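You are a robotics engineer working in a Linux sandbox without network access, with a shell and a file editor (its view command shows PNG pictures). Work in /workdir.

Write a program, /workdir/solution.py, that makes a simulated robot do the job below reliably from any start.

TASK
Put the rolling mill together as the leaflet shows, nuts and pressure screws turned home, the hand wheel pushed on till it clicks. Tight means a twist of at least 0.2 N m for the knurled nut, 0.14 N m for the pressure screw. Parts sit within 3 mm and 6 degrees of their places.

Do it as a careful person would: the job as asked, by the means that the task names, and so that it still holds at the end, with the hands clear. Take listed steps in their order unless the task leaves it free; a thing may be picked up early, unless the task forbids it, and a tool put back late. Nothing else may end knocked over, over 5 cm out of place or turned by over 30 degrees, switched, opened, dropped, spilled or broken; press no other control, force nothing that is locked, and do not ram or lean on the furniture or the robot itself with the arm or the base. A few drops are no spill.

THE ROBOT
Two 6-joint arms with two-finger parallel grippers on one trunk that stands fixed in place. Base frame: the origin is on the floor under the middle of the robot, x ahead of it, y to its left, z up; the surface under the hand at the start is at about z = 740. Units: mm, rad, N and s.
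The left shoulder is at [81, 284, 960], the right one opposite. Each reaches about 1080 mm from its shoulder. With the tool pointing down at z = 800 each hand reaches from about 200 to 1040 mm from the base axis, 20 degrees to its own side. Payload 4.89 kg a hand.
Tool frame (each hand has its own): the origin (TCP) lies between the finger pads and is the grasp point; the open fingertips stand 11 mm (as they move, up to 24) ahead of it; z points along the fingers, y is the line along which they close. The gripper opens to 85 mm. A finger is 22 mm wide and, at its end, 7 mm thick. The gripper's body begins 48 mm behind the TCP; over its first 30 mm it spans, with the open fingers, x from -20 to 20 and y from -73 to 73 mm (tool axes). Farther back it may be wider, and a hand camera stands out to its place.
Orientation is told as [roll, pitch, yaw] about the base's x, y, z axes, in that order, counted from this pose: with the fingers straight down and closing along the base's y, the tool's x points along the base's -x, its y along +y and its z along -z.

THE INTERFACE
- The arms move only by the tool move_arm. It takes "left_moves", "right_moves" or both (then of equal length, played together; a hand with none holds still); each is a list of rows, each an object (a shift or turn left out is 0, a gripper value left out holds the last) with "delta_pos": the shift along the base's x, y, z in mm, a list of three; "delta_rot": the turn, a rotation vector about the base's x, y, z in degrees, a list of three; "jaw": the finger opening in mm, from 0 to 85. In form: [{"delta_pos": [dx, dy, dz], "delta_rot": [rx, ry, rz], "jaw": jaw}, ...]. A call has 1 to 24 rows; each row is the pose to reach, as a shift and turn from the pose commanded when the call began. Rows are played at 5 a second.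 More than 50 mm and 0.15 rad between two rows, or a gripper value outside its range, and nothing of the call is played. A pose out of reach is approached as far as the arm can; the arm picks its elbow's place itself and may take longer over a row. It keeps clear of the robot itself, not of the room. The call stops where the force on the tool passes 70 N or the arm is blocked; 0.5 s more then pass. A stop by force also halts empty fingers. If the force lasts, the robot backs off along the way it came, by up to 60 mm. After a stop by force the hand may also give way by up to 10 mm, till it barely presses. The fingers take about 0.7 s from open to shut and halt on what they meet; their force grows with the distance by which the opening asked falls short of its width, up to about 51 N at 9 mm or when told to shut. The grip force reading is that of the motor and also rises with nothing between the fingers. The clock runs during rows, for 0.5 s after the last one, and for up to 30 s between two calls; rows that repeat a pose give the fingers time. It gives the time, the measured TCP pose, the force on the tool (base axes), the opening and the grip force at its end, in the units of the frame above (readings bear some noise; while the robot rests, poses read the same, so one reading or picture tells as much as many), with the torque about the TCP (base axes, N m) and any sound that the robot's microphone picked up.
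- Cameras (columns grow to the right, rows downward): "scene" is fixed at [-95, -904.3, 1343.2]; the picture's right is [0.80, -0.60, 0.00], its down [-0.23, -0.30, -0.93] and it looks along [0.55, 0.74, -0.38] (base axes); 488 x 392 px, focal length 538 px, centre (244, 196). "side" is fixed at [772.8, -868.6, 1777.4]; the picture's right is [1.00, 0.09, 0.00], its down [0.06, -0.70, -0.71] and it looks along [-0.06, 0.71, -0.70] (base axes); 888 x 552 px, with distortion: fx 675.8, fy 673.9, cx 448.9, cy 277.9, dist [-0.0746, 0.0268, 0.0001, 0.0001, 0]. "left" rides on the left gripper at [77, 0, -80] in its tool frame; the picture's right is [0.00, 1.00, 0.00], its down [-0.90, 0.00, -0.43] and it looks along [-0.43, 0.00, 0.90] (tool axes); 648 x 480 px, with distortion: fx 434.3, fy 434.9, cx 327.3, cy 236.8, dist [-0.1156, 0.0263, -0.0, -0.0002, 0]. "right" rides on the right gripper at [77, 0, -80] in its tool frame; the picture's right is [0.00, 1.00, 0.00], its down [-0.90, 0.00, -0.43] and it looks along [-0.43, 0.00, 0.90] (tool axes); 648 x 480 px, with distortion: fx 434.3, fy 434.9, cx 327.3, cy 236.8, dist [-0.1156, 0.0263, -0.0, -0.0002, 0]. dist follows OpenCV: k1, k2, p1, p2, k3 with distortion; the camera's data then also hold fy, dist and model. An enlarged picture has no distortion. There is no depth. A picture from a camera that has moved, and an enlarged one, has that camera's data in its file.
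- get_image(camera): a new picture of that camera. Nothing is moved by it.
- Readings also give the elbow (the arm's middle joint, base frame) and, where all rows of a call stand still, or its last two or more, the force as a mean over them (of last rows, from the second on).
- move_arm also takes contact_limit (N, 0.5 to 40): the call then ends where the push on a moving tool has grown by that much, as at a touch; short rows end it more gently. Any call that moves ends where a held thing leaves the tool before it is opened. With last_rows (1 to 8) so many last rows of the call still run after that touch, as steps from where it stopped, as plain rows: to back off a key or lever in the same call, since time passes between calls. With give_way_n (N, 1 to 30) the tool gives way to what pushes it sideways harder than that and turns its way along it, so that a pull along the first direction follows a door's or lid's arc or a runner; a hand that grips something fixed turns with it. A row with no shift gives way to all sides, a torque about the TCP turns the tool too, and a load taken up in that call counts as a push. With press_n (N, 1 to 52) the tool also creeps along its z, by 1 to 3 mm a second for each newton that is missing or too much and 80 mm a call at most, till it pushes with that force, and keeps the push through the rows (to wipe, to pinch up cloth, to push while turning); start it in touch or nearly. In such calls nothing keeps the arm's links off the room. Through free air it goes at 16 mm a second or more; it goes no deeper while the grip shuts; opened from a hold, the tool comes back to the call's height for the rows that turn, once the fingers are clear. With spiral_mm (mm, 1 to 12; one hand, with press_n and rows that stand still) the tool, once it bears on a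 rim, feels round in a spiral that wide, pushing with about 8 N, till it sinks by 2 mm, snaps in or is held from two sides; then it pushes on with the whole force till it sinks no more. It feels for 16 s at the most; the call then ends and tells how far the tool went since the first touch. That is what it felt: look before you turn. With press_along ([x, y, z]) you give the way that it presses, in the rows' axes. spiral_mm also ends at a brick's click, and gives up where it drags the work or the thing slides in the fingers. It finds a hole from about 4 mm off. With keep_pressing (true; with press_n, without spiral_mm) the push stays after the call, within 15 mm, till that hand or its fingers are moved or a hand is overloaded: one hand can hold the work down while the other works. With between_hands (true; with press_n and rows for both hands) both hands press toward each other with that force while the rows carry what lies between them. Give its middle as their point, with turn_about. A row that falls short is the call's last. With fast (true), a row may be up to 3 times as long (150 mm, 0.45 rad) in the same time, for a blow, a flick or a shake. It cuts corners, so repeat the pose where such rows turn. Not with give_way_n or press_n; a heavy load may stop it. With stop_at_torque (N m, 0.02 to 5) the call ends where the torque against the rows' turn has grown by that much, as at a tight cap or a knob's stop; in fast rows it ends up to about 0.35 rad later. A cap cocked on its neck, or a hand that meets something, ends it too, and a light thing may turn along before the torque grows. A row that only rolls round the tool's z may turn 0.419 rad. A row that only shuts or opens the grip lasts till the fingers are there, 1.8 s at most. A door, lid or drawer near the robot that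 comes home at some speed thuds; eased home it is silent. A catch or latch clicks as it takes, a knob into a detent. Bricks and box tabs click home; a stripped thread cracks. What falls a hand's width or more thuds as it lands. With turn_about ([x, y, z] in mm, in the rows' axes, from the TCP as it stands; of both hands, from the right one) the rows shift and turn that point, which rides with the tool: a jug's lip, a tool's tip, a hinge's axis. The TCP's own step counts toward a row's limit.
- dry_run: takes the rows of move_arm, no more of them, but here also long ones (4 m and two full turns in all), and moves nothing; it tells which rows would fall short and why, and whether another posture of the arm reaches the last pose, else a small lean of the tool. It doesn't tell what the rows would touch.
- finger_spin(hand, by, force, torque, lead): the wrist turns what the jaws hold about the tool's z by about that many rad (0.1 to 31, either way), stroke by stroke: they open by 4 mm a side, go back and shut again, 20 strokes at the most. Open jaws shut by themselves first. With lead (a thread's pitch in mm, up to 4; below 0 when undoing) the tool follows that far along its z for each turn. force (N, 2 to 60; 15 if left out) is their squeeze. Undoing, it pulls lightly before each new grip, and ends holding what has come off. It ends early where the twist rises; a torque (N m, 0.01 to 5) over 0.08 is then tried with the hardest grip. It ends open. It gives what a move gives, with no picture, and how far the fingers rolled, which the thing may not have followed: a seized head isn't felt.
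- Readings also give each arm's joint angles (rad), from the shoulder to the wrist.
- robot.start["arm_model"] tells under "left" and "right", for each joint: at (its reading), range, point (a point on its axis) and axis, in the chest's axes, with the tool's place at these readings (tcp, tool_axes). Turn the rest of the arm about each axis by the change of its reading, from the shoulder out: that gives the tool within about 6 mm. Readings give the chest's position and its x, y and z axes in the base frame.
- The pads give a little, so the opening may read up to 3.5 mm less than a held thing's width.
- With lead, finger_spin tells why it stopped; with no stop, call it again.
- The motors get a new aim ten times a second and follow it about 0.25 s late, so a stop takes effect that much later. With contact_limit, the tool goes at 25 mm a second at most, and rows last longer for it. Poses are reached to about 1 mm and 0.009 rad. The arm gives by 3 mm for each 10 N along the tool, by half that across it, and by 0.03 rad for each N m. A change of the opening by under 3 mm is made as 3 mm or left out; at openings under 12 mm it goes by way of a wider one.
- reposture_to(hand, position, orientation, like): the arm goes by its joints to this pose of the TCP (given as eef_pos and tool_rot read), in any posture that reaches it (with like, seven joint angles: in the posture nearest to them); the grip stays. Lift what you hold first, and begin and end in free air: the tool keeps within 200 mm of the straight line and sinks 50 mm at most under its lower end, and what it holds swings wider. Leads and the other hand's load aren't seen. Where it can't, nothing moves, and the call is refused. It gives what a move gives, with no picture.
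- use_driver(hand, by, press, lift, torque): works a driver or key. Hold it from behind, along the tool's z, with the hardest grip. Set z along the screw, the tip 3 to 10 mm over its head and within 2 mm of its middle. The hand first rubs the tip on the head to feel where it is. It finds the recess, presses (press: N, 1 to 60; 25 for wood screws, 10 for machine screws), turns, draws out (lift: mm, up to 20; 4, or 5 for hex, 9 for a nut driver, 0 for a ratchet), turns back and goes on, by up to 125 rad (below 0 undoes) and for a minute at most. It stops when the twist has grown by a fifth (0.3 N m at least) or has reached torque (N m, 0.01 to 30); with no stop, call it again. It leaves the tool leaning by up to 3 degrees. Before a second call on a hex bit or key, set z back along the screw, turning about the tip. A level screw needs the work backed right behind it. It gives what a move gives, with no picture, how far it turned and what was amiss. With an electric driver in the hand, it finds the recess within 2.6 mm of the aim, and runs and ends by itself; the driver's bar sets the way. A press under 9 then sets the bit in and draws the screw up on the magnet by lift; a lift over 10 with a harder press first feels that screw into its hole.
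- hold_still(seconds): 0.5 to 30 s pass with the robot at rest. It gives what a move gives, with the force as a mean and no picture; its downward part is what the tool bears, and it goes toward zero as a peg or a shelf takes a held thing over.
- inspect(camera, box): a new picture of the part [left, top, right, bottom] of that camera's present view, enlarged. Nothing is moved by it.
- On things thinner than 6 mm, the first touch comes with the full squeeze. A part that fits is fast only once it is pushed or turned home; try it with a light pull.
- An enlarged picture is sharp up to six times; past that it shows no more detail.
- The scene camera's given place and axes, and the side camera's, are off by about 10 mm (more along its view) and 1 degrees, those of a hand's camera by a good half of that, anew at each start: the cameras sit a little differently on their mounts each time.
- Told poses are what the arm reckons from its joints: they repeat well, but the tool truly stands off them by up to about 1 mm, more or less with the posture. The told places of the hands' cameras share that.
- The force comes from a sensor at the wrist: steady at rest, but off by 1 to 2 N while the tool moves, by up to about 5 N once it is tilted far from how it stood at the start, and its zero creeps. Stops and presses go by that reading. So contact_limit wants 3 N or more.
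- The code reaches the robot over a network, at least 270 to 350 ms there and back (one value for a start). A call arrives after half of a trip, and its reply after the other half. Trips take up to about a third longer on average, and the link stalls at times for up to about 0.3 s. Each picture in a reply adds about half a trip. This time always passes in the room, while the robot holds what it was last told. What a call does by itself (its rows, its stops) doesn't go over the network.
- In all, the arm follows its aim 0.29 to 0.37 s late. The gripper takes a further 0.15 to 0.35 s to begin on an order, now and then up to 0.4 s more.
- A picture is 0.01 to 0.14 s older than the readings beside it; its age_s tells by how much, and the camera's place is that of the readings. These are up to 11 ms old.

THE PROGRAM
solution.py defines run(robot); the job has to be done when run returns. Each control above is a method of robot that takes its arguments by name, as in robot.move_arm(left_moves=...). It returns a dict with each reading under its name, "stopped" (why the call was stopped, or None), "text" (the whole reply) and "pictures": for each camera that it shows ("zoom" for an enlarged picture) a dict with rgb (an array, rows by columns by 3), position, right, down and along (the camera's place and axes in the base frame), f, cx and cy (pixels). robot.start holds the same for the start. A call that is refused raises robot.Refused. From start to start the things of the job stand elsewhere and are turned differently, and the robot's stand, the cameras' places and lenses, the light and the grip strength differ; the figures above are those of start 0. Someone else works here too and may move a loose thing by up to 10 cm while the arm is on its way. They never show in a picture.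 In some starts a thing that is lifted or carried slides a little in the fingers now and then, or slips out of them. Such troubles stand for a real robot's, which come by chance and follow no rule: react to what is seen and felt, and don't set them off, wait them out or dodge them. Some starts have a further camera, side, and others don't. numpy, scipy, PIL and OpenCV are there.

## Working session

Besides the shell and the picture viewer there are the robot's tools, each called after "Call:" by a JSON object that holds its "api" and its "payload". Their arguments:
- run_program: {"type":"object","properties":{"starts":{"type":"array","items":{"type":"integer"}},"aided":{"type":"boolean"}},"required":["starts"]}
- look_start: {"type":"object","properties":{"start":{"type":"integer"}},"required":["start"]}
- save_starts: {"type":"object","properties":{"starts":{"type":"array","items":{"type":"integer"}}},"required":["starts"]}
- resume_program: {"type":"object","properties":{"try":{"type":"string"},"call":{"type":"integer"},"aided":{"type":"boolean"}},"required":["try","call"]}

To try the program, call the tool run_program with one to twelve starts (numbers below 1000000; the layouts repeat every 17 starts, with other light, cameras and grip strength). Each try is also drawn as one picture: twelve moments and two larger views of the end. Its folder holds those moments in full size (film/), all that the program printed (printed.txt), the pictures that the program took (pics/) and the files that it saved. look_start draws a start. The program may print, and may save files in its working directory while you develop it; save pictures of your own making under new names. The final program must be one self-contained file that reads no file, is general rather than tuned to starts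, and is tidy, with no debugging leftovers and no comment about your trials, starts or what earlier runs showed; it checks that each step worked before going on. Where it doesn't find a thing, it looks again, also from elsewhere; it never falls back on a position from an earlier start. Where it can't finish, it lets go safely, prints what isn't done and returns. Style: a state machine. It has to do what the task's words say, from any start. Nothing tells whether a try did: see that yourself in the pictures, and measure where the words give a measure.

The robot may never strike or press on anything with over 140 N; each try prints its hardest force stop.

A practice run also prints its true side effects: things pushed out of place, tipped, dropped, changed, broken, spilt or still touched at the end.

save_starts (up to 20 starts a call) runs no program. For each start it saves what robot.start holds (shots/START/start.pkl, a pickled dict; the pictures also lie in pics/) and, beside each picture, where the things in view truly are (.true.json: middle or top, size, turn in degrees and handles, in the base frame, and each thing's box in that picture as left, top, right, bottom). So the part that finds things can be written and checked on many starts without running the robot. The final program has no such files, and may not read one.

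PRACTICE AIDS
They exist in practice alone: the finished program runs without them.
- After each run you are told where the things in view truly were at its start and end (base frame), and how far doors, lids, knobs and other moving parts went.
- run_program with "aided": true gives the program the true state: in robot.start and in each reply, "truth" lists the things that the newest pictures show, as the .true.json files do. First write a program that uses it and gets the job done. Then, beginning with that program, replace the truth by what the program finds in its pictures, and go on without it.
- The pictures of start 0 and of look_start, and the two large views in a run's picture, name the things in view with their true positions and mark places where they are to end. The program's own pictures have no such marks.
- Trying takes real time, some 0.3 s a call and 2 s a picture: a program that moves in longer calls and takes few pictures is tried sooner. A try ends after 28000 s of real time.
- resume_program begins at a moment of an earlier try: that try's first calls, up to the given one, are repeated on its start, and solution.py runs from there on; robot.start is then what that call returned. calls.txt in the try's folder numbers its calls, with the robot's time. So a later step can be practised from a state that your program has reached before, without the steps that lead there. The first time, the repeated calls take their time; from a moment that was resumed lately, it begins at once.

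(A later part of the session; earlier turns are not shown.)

```bash
cd /workdir && ls runs/031_start2 | head -50 && grep -v '^  #' runs/031_start2/log.txt | cut -c1-220 | head -150
```

```text
calls.txt
film
film.png
log.txt
p000.pkl
p001.pkl
p002.pkl
p003.pkl
p004.pkl
p005.pkl
p006.pkl
p007.pkl
p008.pkl
p009.pkl
p010.pkl
p011.pkl
p012.pkl
p013.pkl
p014.pkl
p015.pkl
p016.pkl
p017.pkl
p018.pkl
p019.pkl
p020.pkl
p021.pkl
p022.pkl
p023.pkl
p024.pkl
p025.pkl
p026.pkl
p027.pkl
p028.pkl
p029.pkl
p030.pkl
pics
printed.txt
solution.py
state19_447.pkl
state20_540.pkl
== choose step 19 hand wheel cpu 2
plan right hand wheel [ 680.73 -283.14  791.84] tilt 0.06 skew 0 w 14 goal None
== approach step 19 hand wheel cpu 3
  [p000 right]
seen 0.59 [-3.27  0.88 -0.06 -0.03  0.   -0.1 ]
== grasp step 19 hand wheel cpu 3
  [p001 right]
held 0.63 [-0.43  0.4   0.14 -0.07 -0.    0.3 ] [-0.12 -0.1  -0.64  0.16 -0.2   0.07]
== carry step 19 hand wheel cpu 3
DROP hand whe@[-122. -380.  156.]
!! Setback: dropped
== recover step 19 hand wheel cpu 3
== search step 19 hand wheel cpu 3
  [p002 right]
lacking ['hand wheel'] [[689.0, -350.0, 750.0]]
  [p003 right]
lacking ['hand wheel'] [[689.0, -350.0, 750.0], [689.0, -350.0, 750.0]]
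  [p004 left]
lacking ['hand wheel'] [[689.0, -350.0, 750.0], [689.0, -350.0, 750.0]]
  [p005 left]
lacking ['hand wheel'] [[689.0, -350.0, 750.0], [689.0, -350.0, 750.0]]
  [p006 left]
lacking ['hand wheel'] [[689.0, -350.0, 750.0], [689.0, -350.0, 750.0]]
  [p007 left]
lacking ['hand wheel'] [[689.0, -350.0, 750.0], [689.0, -350.0, 750.0]]
  [p008 left]
lacking ['hand wheel'] [[689.0, -350.0, 750.0], [689.0, -350.0, 750.0]]
  [p009 left]
lacking ['hand wheel'] [[689.0, -350.0, 750.0], [689.0, -350.0, 750.0]]
  [p010 right]
lacking ['hand wheel'] [[689.0, -350.0, 750.0], [689.0, -350.0, 750.0]]
  [p011 right]
lacking ['hand wheel'] [[689.0, -350.0, 750.0], [689.0, -350.0, 750.0], [688.0, -350.0, 750.0]]
== rummage step 19 hand wheel cpu 8
  [p012 left]
leaflet [209.95 -42.32  -1.41] 3.56 0.76
  [p013 right]
  [p014 right]
  [p015 right]
rummage [ 680.19 -284.64  739.64] (0.6960347904298795, array([ 684.43, -340.18,  767.42]), array([ 0.31,  0.93, -0.19]))
== choose step 19 hand wheel cpu 33
plan left hand wheel [ 684.43 -340.18  767.42] tilt 23.9 skew 0 w 10 goal [638.96  97.83 786.64]
== approach step 19 hand wheel cpu 38
  [p016 left]
seen 0.7 [  5.26 -24.87  -9.65   0.12 -12.54  33.31]
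== choose step 19 hand wheel cpu 39
plan left hand wheel [ 685.1  -340.09  767.18] tilt 31.17 skew 0 w 10 goal [638.96  97.83 786.64]
== approach step 19 hand wheel cpu 40
  [p017 left]
seen 0.67 [ 0.07 -0.41 -0.71 -0.01 -0.55  0.31]
== grasp step 19 hand wheel cpu 40
  [p018 left]
held 0.72 [-2.13  0.22  0.34  0.23 -0.03 -3.57] [-0.04 -0.01  0.1   0.09 -0.3   0.34]
== put_down step 19 hand wheel cpu 40
  [p019 left]
hold 0.72 [-1.67  0.31  1.8  -0.81 -0.63 -3.64]
== choose step 19 hand wheel cpu 41
plan right hand wheel [635.58  98.74 786.64] tilt 0.0 skew 0 w 14 goal None
== approach step 19 hand wheel cpu 42
  [p020 right]
seen 0.72 [ 0.81  1.76 -1.96 -0.   -0.01 -0.46]
== grasp step 19 hand wheel cpu 42
  [p021 right]
held 0.77 [-0.09 -1.13  0.26  0.02  0.09 -0.51] [-0.39  0.17 -1.32 -0.14  0.02 -0.18]
== carry step 19 hand wheel cpu 42
== align step 19 hand wheel cpu 43
  [p022 right]
hold 0.78 [-0.13  0.1   0.34 -0.04  0.08 -0.15]
error [-0.65  0.44 -0.62  0.33  0.01 -0.22]
  [p023 right]
hold 0.76 [-0.18  0.1   0.49 -0.04  0.14 -0.15]
error [ 0.55 -0.18 -0.54  0.3   0.01 -0.18]
  [p024 right]
hold 0.74 [-0.16  0.1   0.49 -0.02  0.12 -0.16]
error [-0.33 -0.51 -0.67 -0.09  0.08  0.33]
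  [p025 right]
hold 0.74 [-0.13  0.08  0.31 -0.02 -0.13 -0.12]
error [-0.13  0.27 -0.25 -0.08  0.08  0.34]
== insert step 19 hand wheel cpu 44
short 2.11
== release step 19 hand wheel cpu 44
== verify step 19 hand wheel cpu 44
  [p026 right]
seat 0.65 2.08
== push_home step 19 hand wheel cpu 45
== verify step 19 hand wheel cpu 45
  [p027 right]
seat 0.67 0.26
== review step 20  cpu 46
  [p028 right]
seat 0.74 0.36
  [p029 right]
seat 0.75 1.56
  [p030 right]
seat 0.93 0.48
== finish step 20  cpu 47
!! The rolling mill is put together.
```

View /workdir/runs/031_start2/film.png

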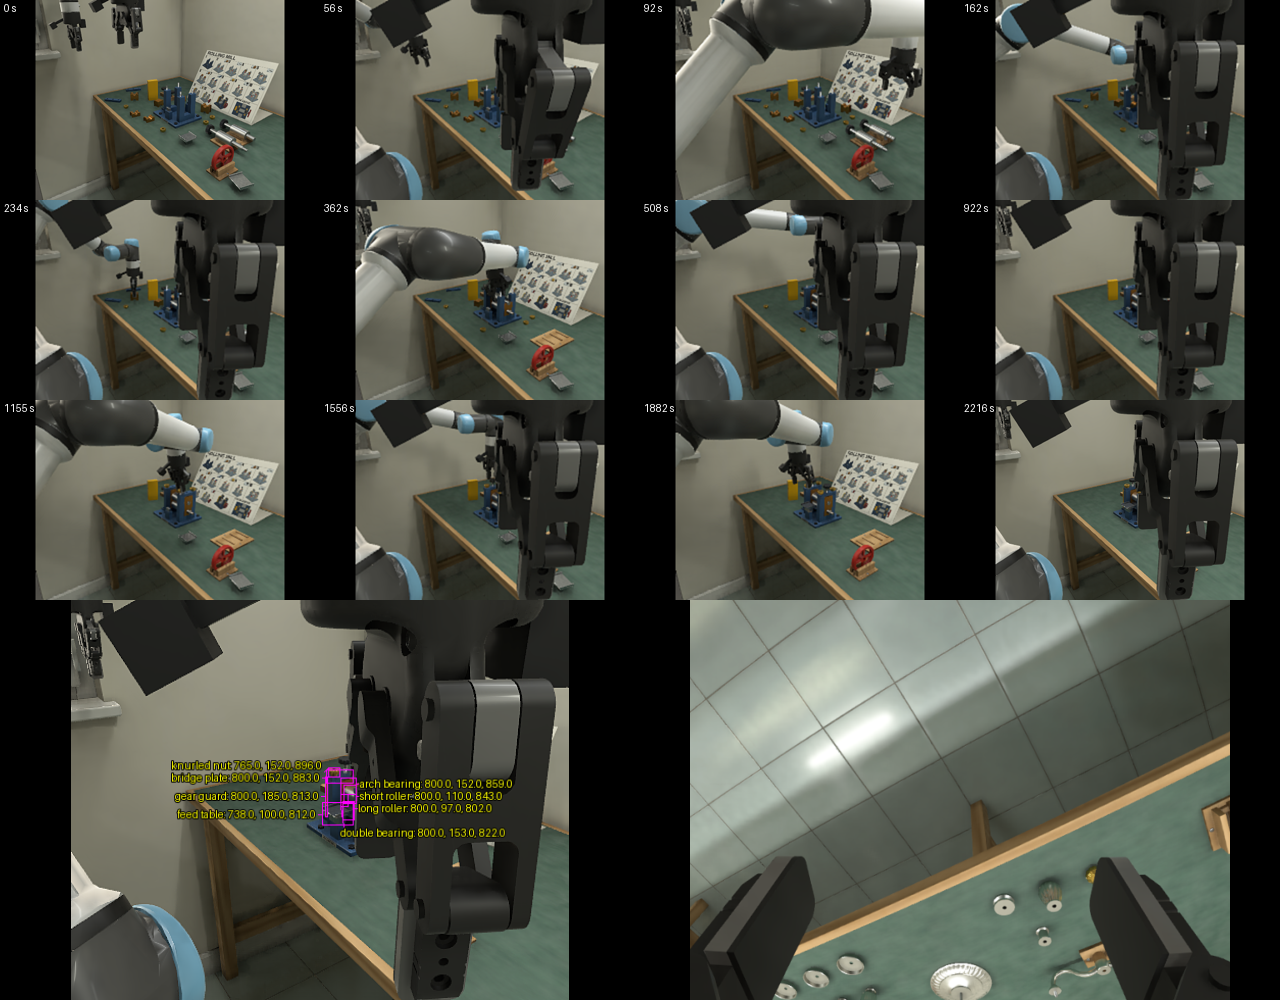

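```bash
cd /workdir && grep -n -i 'heard\|snap' runs/031_start2/log.txt | cut -c1-220; cat src/c_vision.py src/d_arm.py
```

```text
17:  #456 t=1973 move r1 [26] -> [ 680.1 -283.7  949.6] F[-0.9  0.5  0.3] w26.4 g0.2  heard: thud
145:  #534 t=2187 move r8 press_n=44 press_a=[-0.  1.  0.] -> [801.6 -23.  816.6] F[ -7.7 -44.1   4.3] w13.7 g1.9  heard: snap
# ---------------------------------------------------------------- vision

EDGE_CONTRAST = 2.5
DIRECTIONS = 12


class Picture:
    """A picture with its lens, the pose of the tool that took it and the camera's mount on that tool."""

    def __init__(self, data, tool, mount, blockers=()):
        self.rgb = np.ascontiguousarray(data["rgb"], np.uint8)
        self.focal = np.array([data["f"], data.get("fy", data["f"])], np.float32)
        self.centre = np.array([data["cx"], data["cy"]], np.float32) - 0.5
        self.lens = np.array(data.get("dist", (0, 0)), np.float32)[:2]
        self.tool, self.mount = tool, mount
        self.blockers = list(blockers)

    @property
    def camera(self):
        return self.tool @ self.mount

    def slopes(self):
        """Gradients of the three colours, along the columns and along the rows."""
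        tones = cv2.GaussianBlur(np.sqrt(self.rgb.astype(np.float32) + 12) * 20, (0, 0), 0.9)
        return [cv2.Sobel(tones, -1, dx, 1 - dx, scale=0.125) for dx in (1, 0)]

    def edge_maps(self):
        """For each of several directions, how clear an edge with that normal lies near each pixel."""
        gx, gy = self.slopes
        xx, xy, yy = ((a * b).mean(2) for a, b in ((gx, gx), (gx, gy), (gy, gy)))
        maps = []
        for angle in np.arange(DIRECTIONS) * np.pi / DIRECTIONS:
            c, s = float(np.cos(angle)), float(np.sin(angle))
            across = c * c * xx + 2 * c * s * xy + s * s * yy
            clarity = np.maximum(across - 3 * (xx + yy - across), 0) / (across + (2 * EDGE_CONTRAST) ** 2)
            maps.append(cv2.GaussianBlur(cv2.dilate(clarity, np.ones((3, 3))), (0, 0), 1.0))
        return np.array(maps)

    def tints(self):
        """How much redder, bluer and lighter than the green of the bench top each pixel is."""
        tones = np.log(cv2.GaussianBlur(self.rgb.astype(np.float32), (0, 0), 1.2) + 6)
        tints = np.dstack([tones[..., 0] - tones[..., 1], tones[..., 2] - tones[..., 1], tones[..., 1]])
        green = np.array([-0.17, -0.13, 4.7])
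        for width in (0.13, 0.08):
            near = np.hypot(*(tints[::4, ::4, :2] - green[:2]).transpose(2, 0, 1)) < width
            if near.sum() > 200:
                green = np.median(tints[::4, ::4][near], 0)
        return tints - green

    def paints(self):
        """The colour class of each pixel."""
        red, blue, light = self.tints.transpose(2, 0, 1)
        return np.select([(np.hypot(red, blue) < 0.095) & (light > -0.9) & (light < 0.45), blue - 0.5 * red > 0.19,
                          (red > 0.7) & (blue > -0.4), blue < -0.11, light > 0.3, light < -0.45],
                         [GREEN, BLUE, RED, GOLD, GLARE, DARK], GREY)

    def bent(self, x, y, z):
        """Columns and rows of points whose coordinates in the camera's frame are given."""
        depth = np.maximum(z, 1.0)
        x, y = x / depth, y / depth
        square = np.minimum(x * x + y * y, 2.0)
        gain = 1 + square * (self.lens[0] + self.lens[1] * square)
        return x * gain * self.focal[0] + self.centre[0], y * gain * self.focal[1] + self.centre[1]

    def pixels(self, points):
        return np.stack(self.bent(*points.T), 1)

    def project(self, points):
        return self.pixels(apply(inverse(self.camera), np.atleast_2d(points)))

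    def rays(self, pixels):
        """Directions, in base axes, in which the pixels look."""
        bent = flat = (np.atleast_2d(pixels) - self.centre) / self.focal
        for _ in range(8):
            square = (flat ** 2).sum(1, keepdims=True)
            flat = bent / (1 + self.lens[0] * square + self.lens[1] * square ** 2)
        return unit(np.c_[flat, np.ones(len(flat))] @ self.camera[:3, :3].T)

    def on_level(self, pixels, level):
        """The points at a given height that the pixels show."""
        eye, rays = self.camera[:3, 3], self.rays(pixels)
        return eye + rays * (level - eye[2]) / np.minimum(rays[:, 2:], -0.05)

    def contains(self, pixels, margin=3):
        return ((pixels > margin) & (pixels < np.array(self.rgb.shape[1::-1]) - 1 - margin)).all(1)

    def silhouette(self, shape, place, margin=0):
        """The pixels that a shape covers, grown by a margin."""
        mask = np.zeros(self.rgb.shape[:2], np.uint8)
        seen = inverse(self.camera) @ place
        for corners in shape.hulls:
            points = apply(seen, corners)
            points = points[points[:, 2] > 10]
            if len(points) > 2:
                hull = cv2.convexHull(np.round(np.clip(self.pixels(points), -3000, 3000) * 4).astype(np.int32))
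                cv2.fillConvexPoly(mask, hull, 1, shift=2)
        return grown(mask, margin)

    def facing_edges(self, shape, seen):
        """Edge points that a shape, posed in the camera's frame, shows: their indices and normals in the picture."""
        index = shape.visible(inverse(seen)[:3, 3])
        points = apply(seen, shape.points[index])
        along = self.pixels(points + 0.5 * shape.tangents[index] @ seen[:3, :3].T) - self.pixels(points)
        keep = (points[:, 2] > 20) & (np.linalg.norm(along, axis=1) * points[:, 2] > 0.1 * self.focal[0])
        return index[keep], unit(along[keep])[:, ::-1] * (1, -1)

    def shows(self, points, blockers=()):
        """Which of the points, given in the camera's frame, lie in the picture and are not hidden."""
        keep = self.contains(self.pixels(points)) & (np.abs(points[:, :2]).max(1, initial=0) < 1.1 * points[:, 2])
        for other, place in [*self.blockers, *blockers]:
            into = inverse(place) @ self.camera
            keep[keep] = ~other.hides(apply(into, points[keep]), into[:3, 3])
        return keep

    def outline(self, shape, seen, blockers=()):
        """The edge points of a shape that show in the picture: indices, pixels and normals."""
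        index, normals = self.facing_edges(shape, seen)
        points = apply(seen, shape.points[index])
        keep = self.shows(points, blockers)
        return index[keep], self.pixels(points[keep]), normals[keep]

    def edge_offsets(self, pixels, normals, reach):
        """For each pixel, how far along its normal the likeliest edge lies, and how clear it is (0 to 1)."""
        steps = np.arange(-np.ceil(reach) - 1, np.ceil(reach) + 2)
        grid = (pixels[:, None] + steps[None, :, None] * normals[:, None]).astype(np.float32)
        gx, gy = (cv2.remap(slope, grid[..., 0], grid[..., 1], cv2.INTER_LINEAR) for slope in self.slopes)
        nx, ny = normals[:, 0, None, None], normals[:, 1, None, None]
        across = np.sqrt(((gx * nx + gy * ny) ** 2).mean(2))
        along = np.sqrt(((gy * nx - gx * ny) ** 2).mean(2))
        before, here, after = across[:, :-2], across[:, 1:-1], across[:, 2:]
        peak = (here >= before) & (here > after) & (here > 1.8 * along[:, 1:-1])
        offsets = steps[1:-1] + 0.5 * (after - before) / np.maximum(2 * here - before - after, 1e-6) * peak
        clarity = peak * here ** 2 / (here ** 2 + EDGE_CONTRAST ** 2)
        best = np.argmax(clarity * here ** 0.25 * np.exp(-1.5 * (offsets / reach) ** 2), 1)
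        rows = np.arange(len(best))
        return offsets[rows, best], clarity[rows, best]


def grown(mask, margin):
    kernel = cv2.getStructuringElement(cv2.MORPH_ELLIPSE, (2 * abs(margin) + 1,) * 2)
    return (cv2.dilate if margin > 0 else cv2.erode)(mask.astype(np.uint8), kernel) > 0


def fit_edges(sights, places, spread, reaches):
    """Adjust parameters till the edges of shapes lie on the edges in pictures.

    sights: (picture, shape, blockers) triples; places(x): each shape's pose in its camera's frame;
    spread: prior deviation of each parameter; reaches: search range in mm for each round.
    Returns the parameters, the share of each sight's edges that was found, and the covariance.
    """
    spread = np.asarray(spread, float)
    x = np.zeros(len(spread))
    normal, support = np.eye(len(x)), []
    for reach in reaches:
        seen = places(x)
        nudged = [places(x + 0.01 * row) for row in np.eye(len(x))]
        rows, gaps, weights, widths, support = [], [], [], [], []
        for k, (picture, shape, blockers) in enumerate(sights):
            index, pixels, normals = picture.outline(shape, seen[k], blockers)
            if len(index) < 8:
                support.append(0.0)
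                continue
            points = shape.points[index]
            scale = picture.focal[0] / np.median(apply(seen[k], points)[:, 2])
            width = max(reach * scale, 1.5)
            offsets, clarity = picture.edge_offsets(pixels, normals, width)
            slopes = [((picture.pixels(apply(place[k], points)) - pixels) * normals).sum(1) for place in nudged]
            rows.append(np.array(slopes).T * 100 * spread)
            gaps.append(offsets)
            weights.append(clarity / (1.0 + 0.5 * width) ** 2)
            widths.append(np.full(len(index), width))
            support.append(float(np.mean(clarity * (np.abs(offsets) < max(0.5 * scale, 1.2)))))
        if not rows:
            break
        rows, gaps, weights, widths = np.vstack(rows), *map(np.concatenate, (gaps, weights, widths))
        step = np.zeros(len(x))
        for tolerance in (1.0, 0.6, 0.4, 0.3):
            robust = weights / (1 + ((gaps - rows @ step) / (tolerance * widths)) ** 2) ** 2
            normal = rows.T @ (rows * robust[:, None]) + np.eye(len(x))
            step = np.linalg.solve(normal, rows.T @ (robust * gaps) - x / spread)
        x = x + step * spread
    return x, support, np.linalg.inv(normal) * np.outer(spread, spread)


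# ---------------------------------------------------------------- the arms

TOLD_MOUNT = pose(77, 0, -80, roll=-25.5, yaw=90)
# How far the tool may rest from its aim, in mm and degrees.
PLAY = np.array([0.8, 0.8, 0.8, 0.4, 0.4, 0.4])
# How far the arm gives under a push, in mm for each newton.
GIVE = 0.36


class Trouble(Exception):
    """A step did not go as it should."""


def rigid(position, x_axis, y_axis, z_axis):
    left, _, right = np.linalg.svd(np.c_[x_axis, y_axis, z_axis])
    result = np.eye(4)
    result[:3, :3], result[:3, 3] = left @ right, position
    return result


def camera_pose(data):
    return rigid(data["position"], data["right"], data["down"], data["along"])


def cross(a, b):
    return np.array([a[1] * b[2] - a[2] * b[1], a[2] * b[0] - a[0] * b[2], a[0] * b[1] - a[1] * b[0]])


class Arm:
    """Kinematics of one arm, in the posture with the elbow up."""

    UPPER, FORE, ASIDE, WRIST, TOOL = 425.0, 392.0, 134.0, 100.0, 242.0
    STRETCH = 812.0
    # Stretches of the row of balls that `bulk` gives.
    MOVING, FROM_ELBOW, FOREARM, WRIST_END = slice(8, -2), slice(24, -2), slice(24, 40), slice(30, -2)

    def __init__(self, side, start):
        model = start["arm_model"][side]
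        self.side, self.sign = side, 1 if side == "left" else -1
        self.base = np.add(start["chest position"], model["point"][0])
        self.limits = np.delete(np.array(model["range"], float), 2, 0) + (0.06, -0.06)
        self.limits[4] = 0.5, np.pi - 0.5
        self.parking = pose(330, 400, 1150, pitch=180) if side == "left" else pose(290, -560, 1150, pitch=180, yaw=-30)

    def joints(self, tool):
        """The joint angles for a pose of the tool, or None where it is out of reach."""
        forward = tool[:3, 2]
        wrist = tool[:3, 3] - self.TOOL * forward - self.base
        radius = np.hypot(wrist[0], wrist[1])
        if radius < 1.3 * self.ASIDE:
            return None
        swing = np.arctan2(wrist[1], wrist[0]) + self.sign * np.arcsin(self.ASIDE / radius)
        out, left = np.array([np.cos(swing), np.sin(swing), 0]), np.array([-np.sin(swing), np.cos(swing), 0])
        link = unit(cross(forward, left))
        far, high = (wrist - self.WRIST * link) @ out, wrist[2] - self.WRIST * link[2]
        span = np.hypot(far, high)
        if not 120 < span < self.STRETCH:
            return None
        elbow = np.arccos((span ** 2 - self.UPPER ** 2 - self.FORE ** 2) / (2 * self.UPPER * self.FORE))
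        lift = np.arctan2(far, high) - np.arctan2(self.FORE * np.sin(elbow), self.UPPER + self.FORE * np.cos(elbow))
        angles = np.array([-self.sign * swing, lift, elbow, lift + elbow + np.arctan2(link[2], link @ out),
                           np.arccos(np.clip(-self.sign * forward @ left, -1, 1)),
                           -self.sign * np.arctan2(-tool[:3, 0] @ cross(forward, link), -tool[:3, 0] @ link)])
        return angles if ((angles > self.limits[:, 0]) & (angles < self.limits[:, 1])).all() else None

    def chain(self, angles):
        """The tool's pose for joint angles, and the links as rods (start, end, radius)."""
        swing, lift, elbow, nod, lean, roll = angles * (-self.sign, 1, 1, 1, 1, -self.sign)
        out, left = np.array([np.cos(swing), np.sin(swing), 0]), np.array([-np.sin(swing), np.cos(swing), 0])
        inward = -self.sign * left
        middle = self.base + self.UPPER * (np.sin(lift) * out + np.cos(lift) * Z)
        end = middle + self.FORE * (np.sin(lift + elbow) * out + np.cos(lift + elbow) * Z)
        link = np.cos(nod - lift - elbow) * out + np.sin(nod - lift - elbow) * Z
        corner = end + self.ASIDE * inward
        wrist = corner + self.WRIST * link
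        forward = np.cos(lean) * inward + np.sin(lean) * cross(left, link)
        x_axis = -np.cos(roll) * link - np.sin(roll) * cross(forward, link)
        tool = np.eye(4)
        tool[:3] = np.array([x_axis, cross(forward, x_axis), forward, wrist + self.TOOL * forward]).T
        return tool, [(self.base - 160 * Z, self.base, 75), (self.base + 138 * inward, middle + 138 * inward, 55),
                      (middle + 20 * inward, middle + 150 * inward, 56), (middle + 7 * inward, end + 7 * inward, 42),
                      (end - 16 * inward, corner, 42), (corner - 20 * link, wrist, 42),
                      (wrist - 20 * forward, wrist + 85 * forward, 42)]

    @functools.lru_cache(8)
    def bulk(self, angles):
        """Centres and radii of balls that fill the links; the last two enclose the gripper."""
        tool, rods = self.chain(np.array(angles))
        shares = np.linspace(0, 1, 8)[:, None]
        centres = [start + shares * (end - start) for start, end, _ in rods] + [apply(tool, [-90 * Z, 0 * Z])]
        return np.vstack(centres), np.r_[np.repeat([radius for *_, radius in rods], len(shares)), 100.0, 100.0]


class Hand(Arm):
    """One arm with its gripper and camera. `aim` is the pose last commanded, `tool` the one last read.

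    The tool's readings and the camera's told places differ by a steady `bias`; poses are kept in the camera's terms.
    """

    def __init__(self, robot, side):
        super().__init__(side, robot.start)
        self.robot = robot
        self.bias, self.looks, self.clicked, self.blocked = np.zeros(3), 0, False, []
        self.read(robot.start)
        self.aim = self.tool
        self.mount = TOLD_MOUNT

    def read(self, reply):
        def reading(name):
            return reply[f"{self.side}_{name}"]

        self.tool = pose(*(self.bias + reading("eef_pos")), *np.degrees(reading("tool_rot"))) @ pose(pitch=180)
        self.angles = np.delete(np.array(reading("joint angles"), float), 2)
        self.opening, self.squeeze = reading("grip_width"), reading("gripper_force")
        self.clicked |= bool(re.search(r"heard:.*(snap|click)", reply["text"]))
        return reply

    def follow(self, poses, jaw=None, **options):
        """Move through the poses. Returns why the move was stopped, or None."""
        for first in range(0, len(poses), 24):
            steps = [difference(self.aim, target) for target in poses[first:first + 24]]
            rows = [{"delta_pos": step[:3].tolist(), "delta_rot": step[3:].tolist()} for step in steps]
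            if jaw is not None:
                rows[0]["jaw"] = float(np.clip(jaw, 0, 85))
            stop = self.read(self.robot.move_arm(**{f"{self.side}_moves": rows}, **options))["stopped"]
            if stop and "blocked" in stop:
                self.blocked.append(self.angles)
            if stop or "press_n" in options:
                self.aim = self.tool
                return stop
            self.aim = moved(self.aim, steps[-1])
        error = difference(self.aim, self.tool)
        short = np.linalg.norm(error[:3]) > 8
        if short and (angles := self.joints(self.aim)) is not None:
            self.blocked.append(angles)
        self.aim = moved(self.aim, error - 0.75 * np.clip(error, -PLAY, PLAY))
        return "the tool fell short of its aim" if short else None

    def glide(self, target, stride=25.0, **options):
        """Move in a straight line."""
        step = difference(self.aim, target)
        count = int(max(np.linalg.norm(step[:3]) / stride, np.linalg.norm(step[3:]) / 6)) + 1
        return self.follow([moved(self.aim, step * (k + 1) / count) for k in range(count)], **options)

    def set_jaw(self, opening):
        self.follow([self.aim], jaw=opening)

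    def press(self, way, forces, **options):
        """Push with one force after the other till something has clicked, then ease off."""
        for force in forces:
            self.follow([self.aim] * 8, press_n=force, press_along=way.tolist(), **options)
            if self.clicked:
                break
        self.glide(shifted(self.aim, -GIVE * force * way), 5)

    def spin(self, angle, thread):
        """Turn a part along its thread, stroke by stroke. Returns whether the twist rose to the thread's torque."""
        reply = self.read(self.robot.finger_spin(hand=self.side, by=angle, force=20, torque=thread.torque,
                                                 lead=float(np.copysign(thread.lead, angle))))
        self.aim = self.tool
        return "rose to the torque" in reply["text"]

    def picture(self, data):
        tool = camera_pose(data) @ inverse(TOLD_MOUNT)
        return Picture(data, tool, self.mount, [(hand_shape(round(max(self.opening, 0)), False), tool)])

    def look(self):
        picture = self.picture(self.robot.get_image(camera=self.side)["pictures"][self.side])
        self.looks += 1
        change = (picture.tool - self.tool)[:3, 3] / self.looks
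        self.bias, self.tool, self.aim = self.bias + change, shifted(self.tool, change), shifted(self.aim, change)
        return picture
```

```bash
cd /workdir && cat src/e_bench.py
```

```text
# ---------------------------------------------------------------- the bench and the ways across it


@dataclass(eq=False)
class Thing:
    kind: Kind
    place: np.ndarray
    loose: bool = True
    score: float = 1.0

    @property
    def centre(self):
        return apply(self.place, self.kind.shape.centre)

    def overlaps(self, other):
        inside = apply(inverse(other.place) @ self.place, self.kind.shape.core)
        return (other.kind.shape.distance(inside) < 0).mean() > 0.15

    def turned(self, yaw):
        """Its place after a turn about the upright through its middle."""
        return pose(*self.centre, yaw=yaw) @ shifted(self.place, -self.centre)


class Bench:
    """What is known to stand on and round the bench, and how much room that leaves the arms."""

    TRAVEL_HEIGHT = 140.0

    def __init__(self, frame_place, hands):
        self.frame = Thing(FRAME, frame_place, loose=False)
        self.leaflet = Thing(LEAFLET, frame_place @ pose(x=190), loose=False)
        self.things = [self.frame, self.leaflet]
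        self.hands = hands
        self.random = np.random.default_rng(0)

    @property
    def level(self):
        return self.frame.place[2, 3]

    @contextlib.contextmanager
    def supposing(self, things):
        actual, self.things = self.things, things
        try:
            yield
        finally:
            self.things = actual

    def solids(self, but=()):
        return [(thing.kind.shape, thing.place) for thing in self.things if thing not in but]

    def room_round(self, shape, place, but=()):
        """The gap between a shape and everything but the table top."""
        others = [*self.solids(but), (ROOM, self.frame.place), (STAND, np.eye(4))]
        return min(shape.gap(place, *other) for other in others)

    def height(self, shape, place):
        return apply(place, shape.corners)[:, 2].min() - self.level

    def arm_room(self, hand, angles):
        """The gap round an arm's links. It also shrinks toward postures in which the arm has been blocked."""
        centres, radii = hand.bulk(tuple(angles))

        def gap(shape, place, links, allowance=0):
            return shape.nearest(apply(inverse(place), centres[links]), radii[links] + allowance)

        fixed = [*self.solids(), (ROOM, self.frame.place), (TABLE, self.frame.place)]
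        return min(*(gap(shape, place, Arm.MOVING) for shape, place in fixed),
                   gap(STAND, np.eye(4), Arm.FROM_ELBOW), gap(BERTH, self.frame.place, Arm.WRIST_END),
                   gap(hand_shape(85), hand.chain(angles)[0], Arm.FOREARM, 20),
                   *(60 * np.abs(angles - posture)[:4].max() for posture in hand.blocked))

    def other(self, hand):
        return next(one for one in self.hands if one is not hand)

    def room_from_other_arm(self, hand, angles, parked=False):
        other = self.other(hand)
        centres, radii = hand.bulk(tuple(angles))
        others, other_radii = other.bulk(tuple(other.joints(other.parking) if parked else other.angles))
        return (np.linalg.norm(centres[:, None] - others, axis=2) - radii[:, None] - other_radii).min()

    def room(self, hand, angles, opening, load=None):
        """The least gap round a gripper and what it holds; round the arm's links a third of it will do."""
        tool = hand.chain(angles)[0]
        bodies = [(hand_shape(round(opening)), tool)] + ([(load.shape, tool @ load.place)] if load else [])
        return min(3 * self.arm_room(hand, angles), self.room_from_other_arm(hand, angles),
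                   *(min(self.room_round(*body), self.height(*body)) for body in bodies))

    def lowest(self, tool, load):
        """The height over the table of a gripper and what it holds."""
        return min(self.height(hand_shape(30), tool), self.height(load.shape, tool @ load.place) if load else np.inf)

    def aloft(self, hand, tool, height, load):
        """Joint angles that lift the tool till it and its load are at a height, drawn in as far as that needs."""
        lifted, inward = raised(tool, max(height - self.lowest(tool, load), 0)), unit((hand.base - tool[:3, 3]) * (1, 1, 0))
        postures = (hand.joints(shifted(lifted, pull * inward)) for pull in range(0, 200, 10))
        return next((angles for angles in postures if angles is not None), None)

    def route(self, hand, target, opening, load=None):
        """Poses that lead the tool to a target, clear of everything and well over the table, or None."""
        start, end = hand.angles, hand.joints(target)
        if end is None:
            return None
        ends = [(tool[:3, 3], self.room(hand, angles, opening, load), self.lowest(tool, load))
                for tool, angles in ((hand.tool, start), (target, end))]

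        def free(angles):
            tool = hand.chain(angles)[0]
            gap = min(18, *(0.7 * room - 1 + 0.1 * np.linalg.norm(tool[:3, 3] - point) for point, room, _ in ends))
            floor = min(100, *(low - 15 + 0.5 * np.linalg.norm(tool[:2, 3] - point[:2]) for point, _, low in ends))
            return (tool[2, 2] < -0.2 and self.lowest(tool, load) > floor and hand.joints(tool) is not None
                    and self.room(hand, angles, opening, load) >= gap)

        def clear(stops):
            return all(angles is not None for angles in stops) and all(map(free, self.sweep(hand, stops)[:-1]))

        plain = [[start, self.aloft(hand, hand.tool, height, load), self.aloft(hand, target, height, load), end]
                 for height in self.TRAVEL_HEIGHT + np.array([0, 50, 90, 140])]
        near = [[start, end]] if np.linalg.norm(difference(hand.tool, target)[:2]) < 50 else []
        stops = next(filter(clear, near + plain), None)
        if stops is None:
            stops = self.explore(hand, plain[1], free)
            if stops is None:
                return None
            stops = self.straighten(stops, clear)
        return [hand.chain(angles)[0] for angles in self.sweep(hand, stops, 1.0 if load else 1.25)]

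    def explore(self, hand, plain, free):
        """Postures that join the ends of a blocked way, found by growing a tree of free ones from each; or None."""
        start, up, down, end = plain
        trees = [[[start]], [[end]]]
        low = np.maximum(np.minimum(start, end) - 0.7, hand.limits[:, 0])
        high = np.minimum(np.maximum(start, end) + 0.7, hand.limits[:, 1])

        def grow(tree, aim, most):
            branch = min(tree, key=lambda branch: np.linalg.norm((branch[-1] - aim) * (3, 3, 2.5, 1.5, 1.5, 0.7)))
            for angles in itertools.takewhile(free, self.sweep(hand, [branch[-1], aim])[:most]):
                branch = [*branch, angles]
                tree.append(branch)
            return branch

        for tree, root, lifted in zip(trees, (start, end), (up, down)):
            sidesteps = [hand.joints(shifted(hand.chain(root)[0], (*side, 45))) for side in circle(80, count=8)]
            for aim in (*sidesteps, lifted):
                if aim is not None:
                    grow(tree, aim, None)
        for attempt in range(1600):
            one, other = trees if attempt % 2 else trees[::-1]
            nearby = one[self.random.integers(len(one))][-1] + self.random.normal(0, 0.2, 6)
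            first = grow(one, nearby if attempt % 4 < 2 else self.random.uniform(low, high), 6)
            second = grow(other, first[-1], None)
            if np.allclose(first[-1], second[-1]):
                return first + second[-2::-1] if attempt % 2 else second + first[-2::-1]
        return None

    @staticmethod
    def straighten(stops, clear):
        """Leave out the stops that a straight way can pass by."""
        kept = [0]
        while kept[-1] < len(stops) - 1:
            here = kept[-1]
            kept.append(next((there for there in range(len(stops) - 1, here + 1, -2)
                              if clear([stops[here], stops[there]])), here + 1))
        return [stops[index] for index in kept]

    @staticmethod
    def sweep(hand, stops, pace=1.0):
        """Postures along straight lines in joint space, so far apart that one row of a move reaches the next."""
        postures = []
        for start, end in zip(stops, stops[1:]):
            shares = np.linspace(0, 1, 9)
            tools = [hand.chain(start + share * (end - start))[0] for share in shares]
            steps = np.array([difference(*pair) for pair in zip(tools, tools[1:])])
            lengths = np.maximum(np.linalg.norm(steps[:, :3], axis=1) / 34, np.linalg.norm(steps[:, 3:], axis=1) / 5.8)
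            lengths = np.r_[0, np.cumsum(lengths)] / pace
            if lengths[-1] > 0.01:
                marks = np.linspace(0, lengths[-1], int(lengths[-1]) + 2)[1:]
                postures += [start + share * (end - start) for share in np.interp(marks, lengths, shares)]
        return postures or [stops[-1]]

    def viewpoints(self, hand, point, distance, elevation, bearing_angle, but=()):
        """Poses of the tool from which its camera sees a point, those nearest to a wished direction first."""
        blockers = self.solids(but)
        changes = sorted(itertools.product(range(-48, 49, 8), range(-180, 180, 15), (0, 0.25, -0.2)),
                         key=lambda change: abs(change[0]) + 0.5 * abs(change[1]) + 80 * abs(change[2]))
        for rise, swing, stretch in changes:
            if not 30 <= elevation + rise <= 90:
                continue
            camera = (pose(*point, yaw=bearing_angle + swing) @ pose(pitch=90 + elevation + rise)
                      @ pose(z=-distance * (1 + stretch), yaw=90))
            tool = camera @ inverse(TOLD_MOUNT)
            angles = hand.joints(tool)
            if angles is None or self.height(hand_shape(85), tool) < 45:
                continue
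            if min(self.arm_room(hand, angles), self.room_round(hand_shape(85), tool), self.room_from_other_arm(hand, angles)) < 18:
                continue
            if not any(shape.hides(apply(inverse(place), [point]), apply(inverse(place), camera[:3, 3]))[0]
                       for shape, place in blockers):
                yield tool
```

```bash
cd /workdir && cat src/f_search.py
```

```text
# ---------------------------------------------------------------- finding things


def with_contents(holder):
    """A holder and what comes in it, as one shape."""
    prisms = [prism.placed(place) for kind, place in holder.contents for prism in kind.shape.prisms]
    return Shape([*holder.shape.prisms, *prisms], spacing=2.5)


LOOKS = {kind: with_contents(kind) if kind.contents else kind.shape for kind in [FRAME, LEAFLET, *HOLDERS, *PARTS]}


def best_shift(picture, shape, place, shifts, painted=None, blockers=None):
    """Of many shifts of a shape, the one with most of its edges (and its colour) in the picture: score and place."""
    into = inverse(picture.camera)
    if blockers is None:
        index, normals = picture.facing_edges(shape, into @ place)
    else:
        index, _, normals = picture.outline(shape, into @ place, blockers)
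    if len(index) < 12:
        return 0.0, place
    count = 90
    chosen = np.linspace(0, len(index) - 1, count).astype(int)
    bins = np.round(np.arctan2(*normals[chosen].T[::-1]) / np.pi * DIRECTIONS).astype(int) % DIRECTIONS
    points = apply(into @ place, np.vstack([shape.points[index[chosen]], shape.core[:30]])).astype(np.float32)
    x, y = picture.bent(*(points.T[:, None] + (into[:3, :3] @ shifts.T).astype(np.float32)[:, :, None]))
    rows, columns = picture.rgb.shape[:2]
    inside = (x > 0) & (x < columns - 1) & (y > 0) & (y < rows - 1)
    at = ((y + 0.5).astype(np.int32) * columns + (x + 0.5).astype(np.int32)) * inside
    scores = (picture.edge_maps.take(at[:, :count] + bins * rows * columns) * inside[:, :count]).mean(1)
    if painted is not None:
        scores *= (painted.take(at[:, count:]) * inside[:, count:]).mean(1)
    best = np.argmax(scores)
    return scores[best], shifted(place, shifts[best])


def grid(first, second, reach, stride):
    """Shifts within a disc in the plane of two directions."""
    steps = np.arange(-(reach // stride), reach // stride + 1) * stride
    return np.array([a * first + b * second for a in steps for b in steps if np.hypot(a, b) <= reach])


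def lying_poses(kind, rest):
    """A kind on one of its resting faces, turned in all ways that look different."""
    if kind.spin is not None and abs(rest[2, :3] @ kind.spin) > 0.99:
        return [rest]
    span = 360 / sum((rest @ twin @ inverse(rest))[2, 2] > 0.9999 for twin in kind.twins)
    count = int(span / min(12.0, 280 / LOOKS[kind].radius)) + 1
    return [pose(yaw=yaw) @ rest for yaw in np.linspace(0, span, count, endpoint=False)]


def guesses(picture, kind, rests, region, level, samples=500):
    """The likeliest places of a thing that lies at a level with its middle in a region of the picture, with scores."""
    shape = LOOKS[kind]
    rows, columns = np.nonzero(grown(region, 2))
    stride = max(2, int(np.sqrt(len(rows) / samples)) + 1)
    pixels = np.c_[columns, rows][(rows % stride == 0) & (columns % stride == 0)]
    painted = cv2.GaussianBlur(np.isin(picture.paints, kind.colours).astype(np.float32), (0, 0), 1.5)
    for rest in rests if len(pixels) else ():
        spots = picture.on_level(pixels, level + apply(rest, shape.centre)[2])
        middle = np.median(spots, 0)
        places = [shifted(turned, middle - apply(turned, shape.centre)) for turned in lying_poses(kind, rest)]
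        if min(picture.silhouette(shape, place).sum() for place in places[::len(places) // 3 + 1]) < 2.5 * region.sum():
            found = [best_shift(picture, shape, place, spots - middle, painted) for place in places]
            yield from sorted(found, key=lambda pair: -pair[0])[:3]


REACH_OF_SPOT = Shape([cylinder(75, 0, 30, count=16)], spacing=30)
FRAME_PLAY = (1.2, 1.2, 1.2, 0.12, 0.12, 0.2)
LYING = (5, 5, 0.6, 0.3, 0.3, 8)
UNSURE = (8, 8, 8, 1, 1, 5)
LEANING = (6, 6, 6, 8, 8, 8)


def settle(picture, shape, place, spread=LYING, reaches=(4, 3, 2, 1.2, 0.7), blockers=(), axes=np.eye(4)):
    """Fit the place of a thing to a picture. Returns it and the share of its edges that show there."""
    pivot = axes.copy()
    pivot[:3, 3] = apply(place, shape.centre)
    camera, local = inverse(picture.camera) @ pivot, inverse(pivot) @ place
    x, support, _ = fit_edges([(picture, shape, blockers)], lambda x: [camera @ twist(x) @ local], spread, reaches)
    return pivot @ twist(x) @ local, support[0]


# The score above which a thing is beyond doubt.
CLEAR = 0.64


class Sighting:
    """Judges guesses at what a picture shows, given the things that are already accounted for."""

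    def __init__(self, picture, level, things=(), backdrop=None):
        self.picture, self.level = picture, level
        self.backdrop = masked(picture, picture.blockers, 3) | (False if backdrop is None else backdrop)
        self.masks = {}
        for thing in things:
            self.account_for(thing)

    def account_for(self, thing):
        self.masks[thing] = self.picture.silhouette(thing.kind.shape, thing.place, 4)

    def explained(self, but=None):
        return np.any([self.backdrop, *(mask for thing, mask in self.masks.items() if thing is not but)], 0)

    def blockers(self, but=None):
        return [(thing.kind.shape, thing.place) for thing, mask in self.masks.items() if thing is not but and mask.any()]

    def colour_match(self, kind, place, but=None):
        """The share of a thing that should show at a place, and the share of that which has its colour."""
        points = apply(inverse(self.picture.camera) @ place, LOOKS[kind].core)
        shown = self.picture.shows(points, self.blockers(but))
        if not shown.any():
            return 0.0, 0.0
        x, y = np.round(self.picture.pixels(points[shown])).astype(int).T
        return shown.mean(), np.isin(self.picture.paints[y, x], kind.colours).mean()

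    def right_way_round(self, kind, place, but):
        """The place of a thing, or one of its rivals if the thing's own hue fills that outline clearly better."""
        shown, hues = ~self.explained(but), self.picture.tints[..., :2]
        covered = self.picture.silhouette(kind.shape, place) & shown
        if covered.sum() < 200:
            return place
        own = np.median(hues[covered], 0)
        votes = np.sign(hues @ own - 0.45 * own @ own) * shown
        best, most = place, votes[covered].sum()
        for turn in kind.rivals:
            count = votes[self.picture.silhouette(kind.shape, place @ turn)].sum()
            if count > most + 0.025 * covered.sum():
                best, most = place @ turn, count
        return best

    def along_spokes(self, place):
        """The place of a fallen wheel, turned so that its four spokes lie along its own x and z."""
        angles = np.radians(np.arange(0, 360, 3))
        pixels = self.picture.project(apply(place, 26 * np.c_[np.sin(angles), 0 * angles, np.cos(angles)]))
        inside = self.picture.contains(pixels)
        red = self.picture.paints[tuple(np.round(pixels[inside]).astype(int).T[::-1])] == RED
        return place @ pose(pitch=np.degrees(np.angle(np.exp(4j * angles[inside][red]).sum())) / 4)

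    def judge(self, kind, place, spread=LYING, but=None):
        """The thing fitted near a place, with a score from 0 to 1 for how well it explains the picture there."""
        place, support = settle(self.picture, LOOKS[kind], place, spread, blockers=self.blockers(but))
        if kind.hollow and spread is LYING:
            place = self.right_way_round(kind, place, but)
            place, support = settle(self.picture, LOOKS[kind], place, spread, blockers=self.blockers(but))
        if kind is WHEEL and abs(place[2, 1]) > 0.6:
            place = self.along_spokes(place)
        shown, match = self.colour_match(kind, place, but)
        covered = self.picture.silhouette(LOOKS[kind], place)
        ring = grown(covered, 6) & ~grown(covered, 3)
        spill = (np.isin(self.picture.paints, kind.colours) & ~self.explained(but))[ring].sum() / max(ring.sum(), 1)
        return Thing(kind, place, score=support * min(1.0, 1.1 * match) * (1 - 0.8 * spill) * min(1.0, 0.35 + shown))

    def locate(self, kind, place, but=None):
        """The thing that best fits the picture within a few millimetres of a place."""
        starts = [place, best_shift(self.picture, kind.shape, place, grid(X, Y, 10, 1), None, self.blockers(but))[1]]
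        if kind.stand is not None:
            starts += [place @ pose(x=x) for x in (3, -3)] + [place @ pose(yaw=yaw) for yaw in (12, -12) if kind is SCREW]
        if place[2, 2] < 0.99:
            starts += [place @ turn for turn in kind.rivals]

        def merit(thing):
            edges = self.picture.facing_edges(kind.shape, inverse(self.picture.camera) @ thing.place)[0]
            return thing.score * len(edges) ** 0.15

        return max((self.judge(kind, start, but=but) for start in starts), key=merit)

    def is_free(self, thing):
        """Whether no known thing takes up its room, but for the holder that it comes in."""
        others = (other for other in self.masks if thing.kind not in dict(other.kind.contents))
        return not any(thing.overlaps(other) for other in others)

    def in_holders(self, kinds):
        """Things of these kinds that stand in the holders and are not accounted for."""
        found = []
        for holder in list(self.masks):
            for kind, slot in holder.kind.contents:
                place = holder.place @ slot
                if kind in kinds and self.is_free(Thing(kind, place)) and (thing := self.locate(kind, place)).score > 0.4:
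                    self.account_for(thing)
                    found.append(thing)
        return found

    def identify(self, kinds, patch, upright=False, spread=LYING):
        """The thing that best explains a patch of the picture, or None."""
        rough = []
        for kind in kinds:
            painted = patch & np.isin(self.picture.paints, kind.colours)
            rests = kind.rests if kind.stand is None else [kind.stand, *kind.rests]
            if painted.sum() > 0.15 * patch.sum():
                found = guesses(self.picture, kind, rests[:1] if upright else rests, painted, self.level)
                rough += [(score, kind, place) for score, place in found]
        rough.sort(key=lambda entry: -entry[0])
        things = [self.judge(kind, place, spread) for score, kind, place in rough[:8 if upright else 20] if score > 0.6 * rough[0][0]]
        return max(things, key=lambda thing: thing.score, default=None)

    def reconsider(self, thing, seen, kinds, upright=False):
        """A known thing as it is `seen` here, or in its stead what explains its patch clearly better."""
        if seen.score > CLEAR or thing.kind.stand is not None:
            return seen
        mask = self.masks.pop(thing)
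        patch = grown(mask, 8) & (self.picture.paints != GREEN) & ~self.explained()
        other = self.identify([kind for kind in kinds if not kind.contents], patch, upright)
        better = other and other.score > max(seen.score + 0.08, thing.score, other.kind.sure) and self.is_free(other)
        self.masks[thing] = mask
        return other if better else seen

    def discover(self, kinds, upright):
        """Things of these kinds among what is not accounted for, and the spots that stay unexplained."""
        eye = self.picture.camera[:3, 3]
        least = 200 * (self.picture.focal[0] / max(eye[2] - self.level, 150)) ** 2 * 0.6
        found, spots = self.in_holders(kinds), []
        queue = patches((self.picture.paints != GREEN) & ~self.explained(), least)
        while queue:
            patch = queue.pop(0)
            thing = self.identify(kinds, patch, upright)
            if thing is None or thing.score < thing.kind.sure or not self.is_free(thing):
                spots.append(self.picture.on_level(np.argwhere(patch).mean(0)[::-1], self.level + 10)[0])
                continue
            new = [Thing(kind, thing.place @ place, score=thing.score) for kind, place in thing.kind.contents]
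            thing.loose = not new
            for one in [thing, *new]:
                self.account_for(one)
                found.append(one)
            queue += [rest for rest in patches(patch & ~self.explained(), least) if rest.sum() < 0.9 * patch.sum()]
        return found, spots


def patches(mask, least):
    """The connected parts of a mask that have at least so many pixels, the largest first."""
    count, labels, stats, _ = cv2.connectedComponentsWithStats(grown(grown(mask, -2), 2).astype(np.uint8))
    order = 1 + np.argsort(-stats[1:count, cv2.CC_STAT_AREA])
    return [labels == label for label in order if stats[label, cv2.CC_STAT_AREA] >= least]


def masked(picture, solids, margin):
    mask = np.zeros(picture.rgb.shape[:2], bool)
    for shape, place in solids:
        mask |= picture.silhouette(shape, place)
    return grown(mask, margin)


def fit_to_all(sightings, kind, place):
    """A thing in any pose, fitted to several pictures from a guess that suits the first."""
    first, shape = sightings[0], kind.shape
    place = settle(first.picture, shape, place, LEANING, (7, 5, 3, 2), first.blockers())[0]
    depths = np.outer(np.arange(-30, 50), unit(first.picture.camera[:3, 3] - apply(place, shape.centre)))
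    place = max((best_shift(other.picture, shape, place, depths) for other in sightings[1:]), key=lambda pair: pair[0])[1]
    pivot = pose(*apply(place, shape.centre))
    sights = [(sighting.picture, shape, sighting.blockers()) for sighting in sightings]

    def changed(x):
        return pivot @ twist(x) @ inverse(pivot) @ place

    x, _, _ = fit_edges(sights, lambda x: [inverse(picture.camera) @ changed(x) for picture, *_ in sights],
                        LEANING, (4, 3, 2, 1.2, 0.8))
    scores = sorted(sighting.judge(kind, changed(x), FRAME_PLAY).score for sighting in sightings)
    return Thing(kind, changed(x), score=float(np.sqrt(scores[-1] * scores[-2])))


def find_leaning(sightings, kind, spot):
    """A part that lies near a spot on or against other things, from two or more pictures; or None."""
    found = []
    for index, first in enumerate(sightings[:2]):
        known = [mask for thing, mask in first.masks.items() if thing.kind in PARTS]
        region = (first.picture.silhouette(REACH_OF_SPOT, pose(*spot)) & np.isin(first.picture.paints, kind.colours)
                  & ~np.any([first.backdrop, *known], 0))
        rough = guesses(first.picture, kind, kind.leanings, region, first.level + 5, 3000)
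        for _, place in sorted(rough, key=lambda pair: -pair[0])[:20]:
            thing = fit_to_all(sightings[index:] + sightings[:index], kind, place)
            lowest = apply(thing.place, kind.shape.corners)[:, 2].min()
            if thing.score > kind.sure - 0.03 and lowest > first.level - 4 and first.is_free(thing):
                found.append(thing)
    return max(found, key=lambda thing: thing.score, default=None)


def blue_patch(pictures, level):
    """The middle of the largest blue patch in any of the pictures, or None."""
    found = [(patch.sum(), picture.on_level(np.argwhere(patch).mean(0)[::-1], level + 50)[0] - 50 * Z)
             for picture in pictures for patch in patches(picture.paints == BLUE, 2500)]
    return max(found, key=lambda pair: pair[0])[1] if found else None


def find_large(sighting, kind, places, shifts):
    """A thing that fills much of a picture, at one of some places after one of some shifts."""
    painted = np.isin(sighting.picture.paints, kind.colours).astype(np.float32)
    found = [best_shift(sighting.picture, kind.shape, place, shifts, painted) for place in places]
    found.sort(key=lambda pair: -pair[0])
    return max((sighting.judge(kind, place, UNSURE) for _, place in found[:6]), key=lambda thing: thing.score)


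def calibrate(hand, views, place):
    """Find how a hand's camera sits, from (picture, opening) views of the frame and of its own fingers.

    Returns the mount, the frame's place, and the share of the frame's edges that fit.
    """
    pictures = [picture for picture, _ in views]
    sightings = []
    for picture in pictures:
        near = best_shift(picture, FRAME.shape, place, grid(X, Y, 26, 2), blockers=())[1]
        sightings.append(inverse(picture.camera) @ settle(picture, FRAME.shape, near, UNSURE, (6, 5, 4, 3, 2, 1))[0])

    def standing(x):
        return moved(place, np.r_[x[:3], 0, 0, x[3]])

    def disagreement(x):
        gaps = [difference(picture.camera @ twist(x[4:]) @ seen, standing(x)) * (1, 1, 0.5, 4, 4, 4)
                for picture, seen in zip(pictures, sightings)]
        return np.concatenate([*gaps, x / (50, 50, 10, 20, 8, 8, 8, 1, 1, 1)])

    x = least_squares(disagreement, np.zeros(10), loss="soft_l1").x
    place, rough = standing(x), hand.mount @ twist(x[4:])

    def mounted(x):
        lens = np.array([[1 + x[6], 0, x[7], 0], [0, 1 + x[6], x[8], 0], [0, 0, 1, 0], [0, 0, 0, 1]])
        return rough @ twist(x[:6]) @ lens

    pads = [np.diag([1, side, 1, 1.0]) @ pose(0, opening / 2, fingertip(opening))
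            for _, opening in views for side in (1, -1)]
    sights = []
    for picture in pictures:
        picture.mount = rough
        bare = copy.copy(picture)
        bare.blockers = []
        sights = [*sights, (bare, PAD, ()), (bare, PAD, ())]
    sights += [(picture, FRAME.shape, ()) for picture in pictures]

    def places(x):
        back, errors = inverse(mounted(x[4:13])), x[13:].reshape(-1, 6)
        return [back @ pad for pad in pads] + [back @ inverse(picture.tool @ twist(error)) @ standing(x)
                                               for picture, error in zip(pictures, errors)]

    spread = [2, 2, 2, 0.5, 2, 2, 3, 0.4, 0.4, 0.4, 0.01, 0.004, 0.004] + [0.4, 0.4, 0.4, 0.05, 0.05, 0.05] * len(views)
    x, support, _ = fit_edges(sights, places, spread, (2.5, 2, 1.5, 1, 0.7, 0.5, 0.4))
    return mounted(x[4:13]), standing(x), np.median(support[len(pads):])
```

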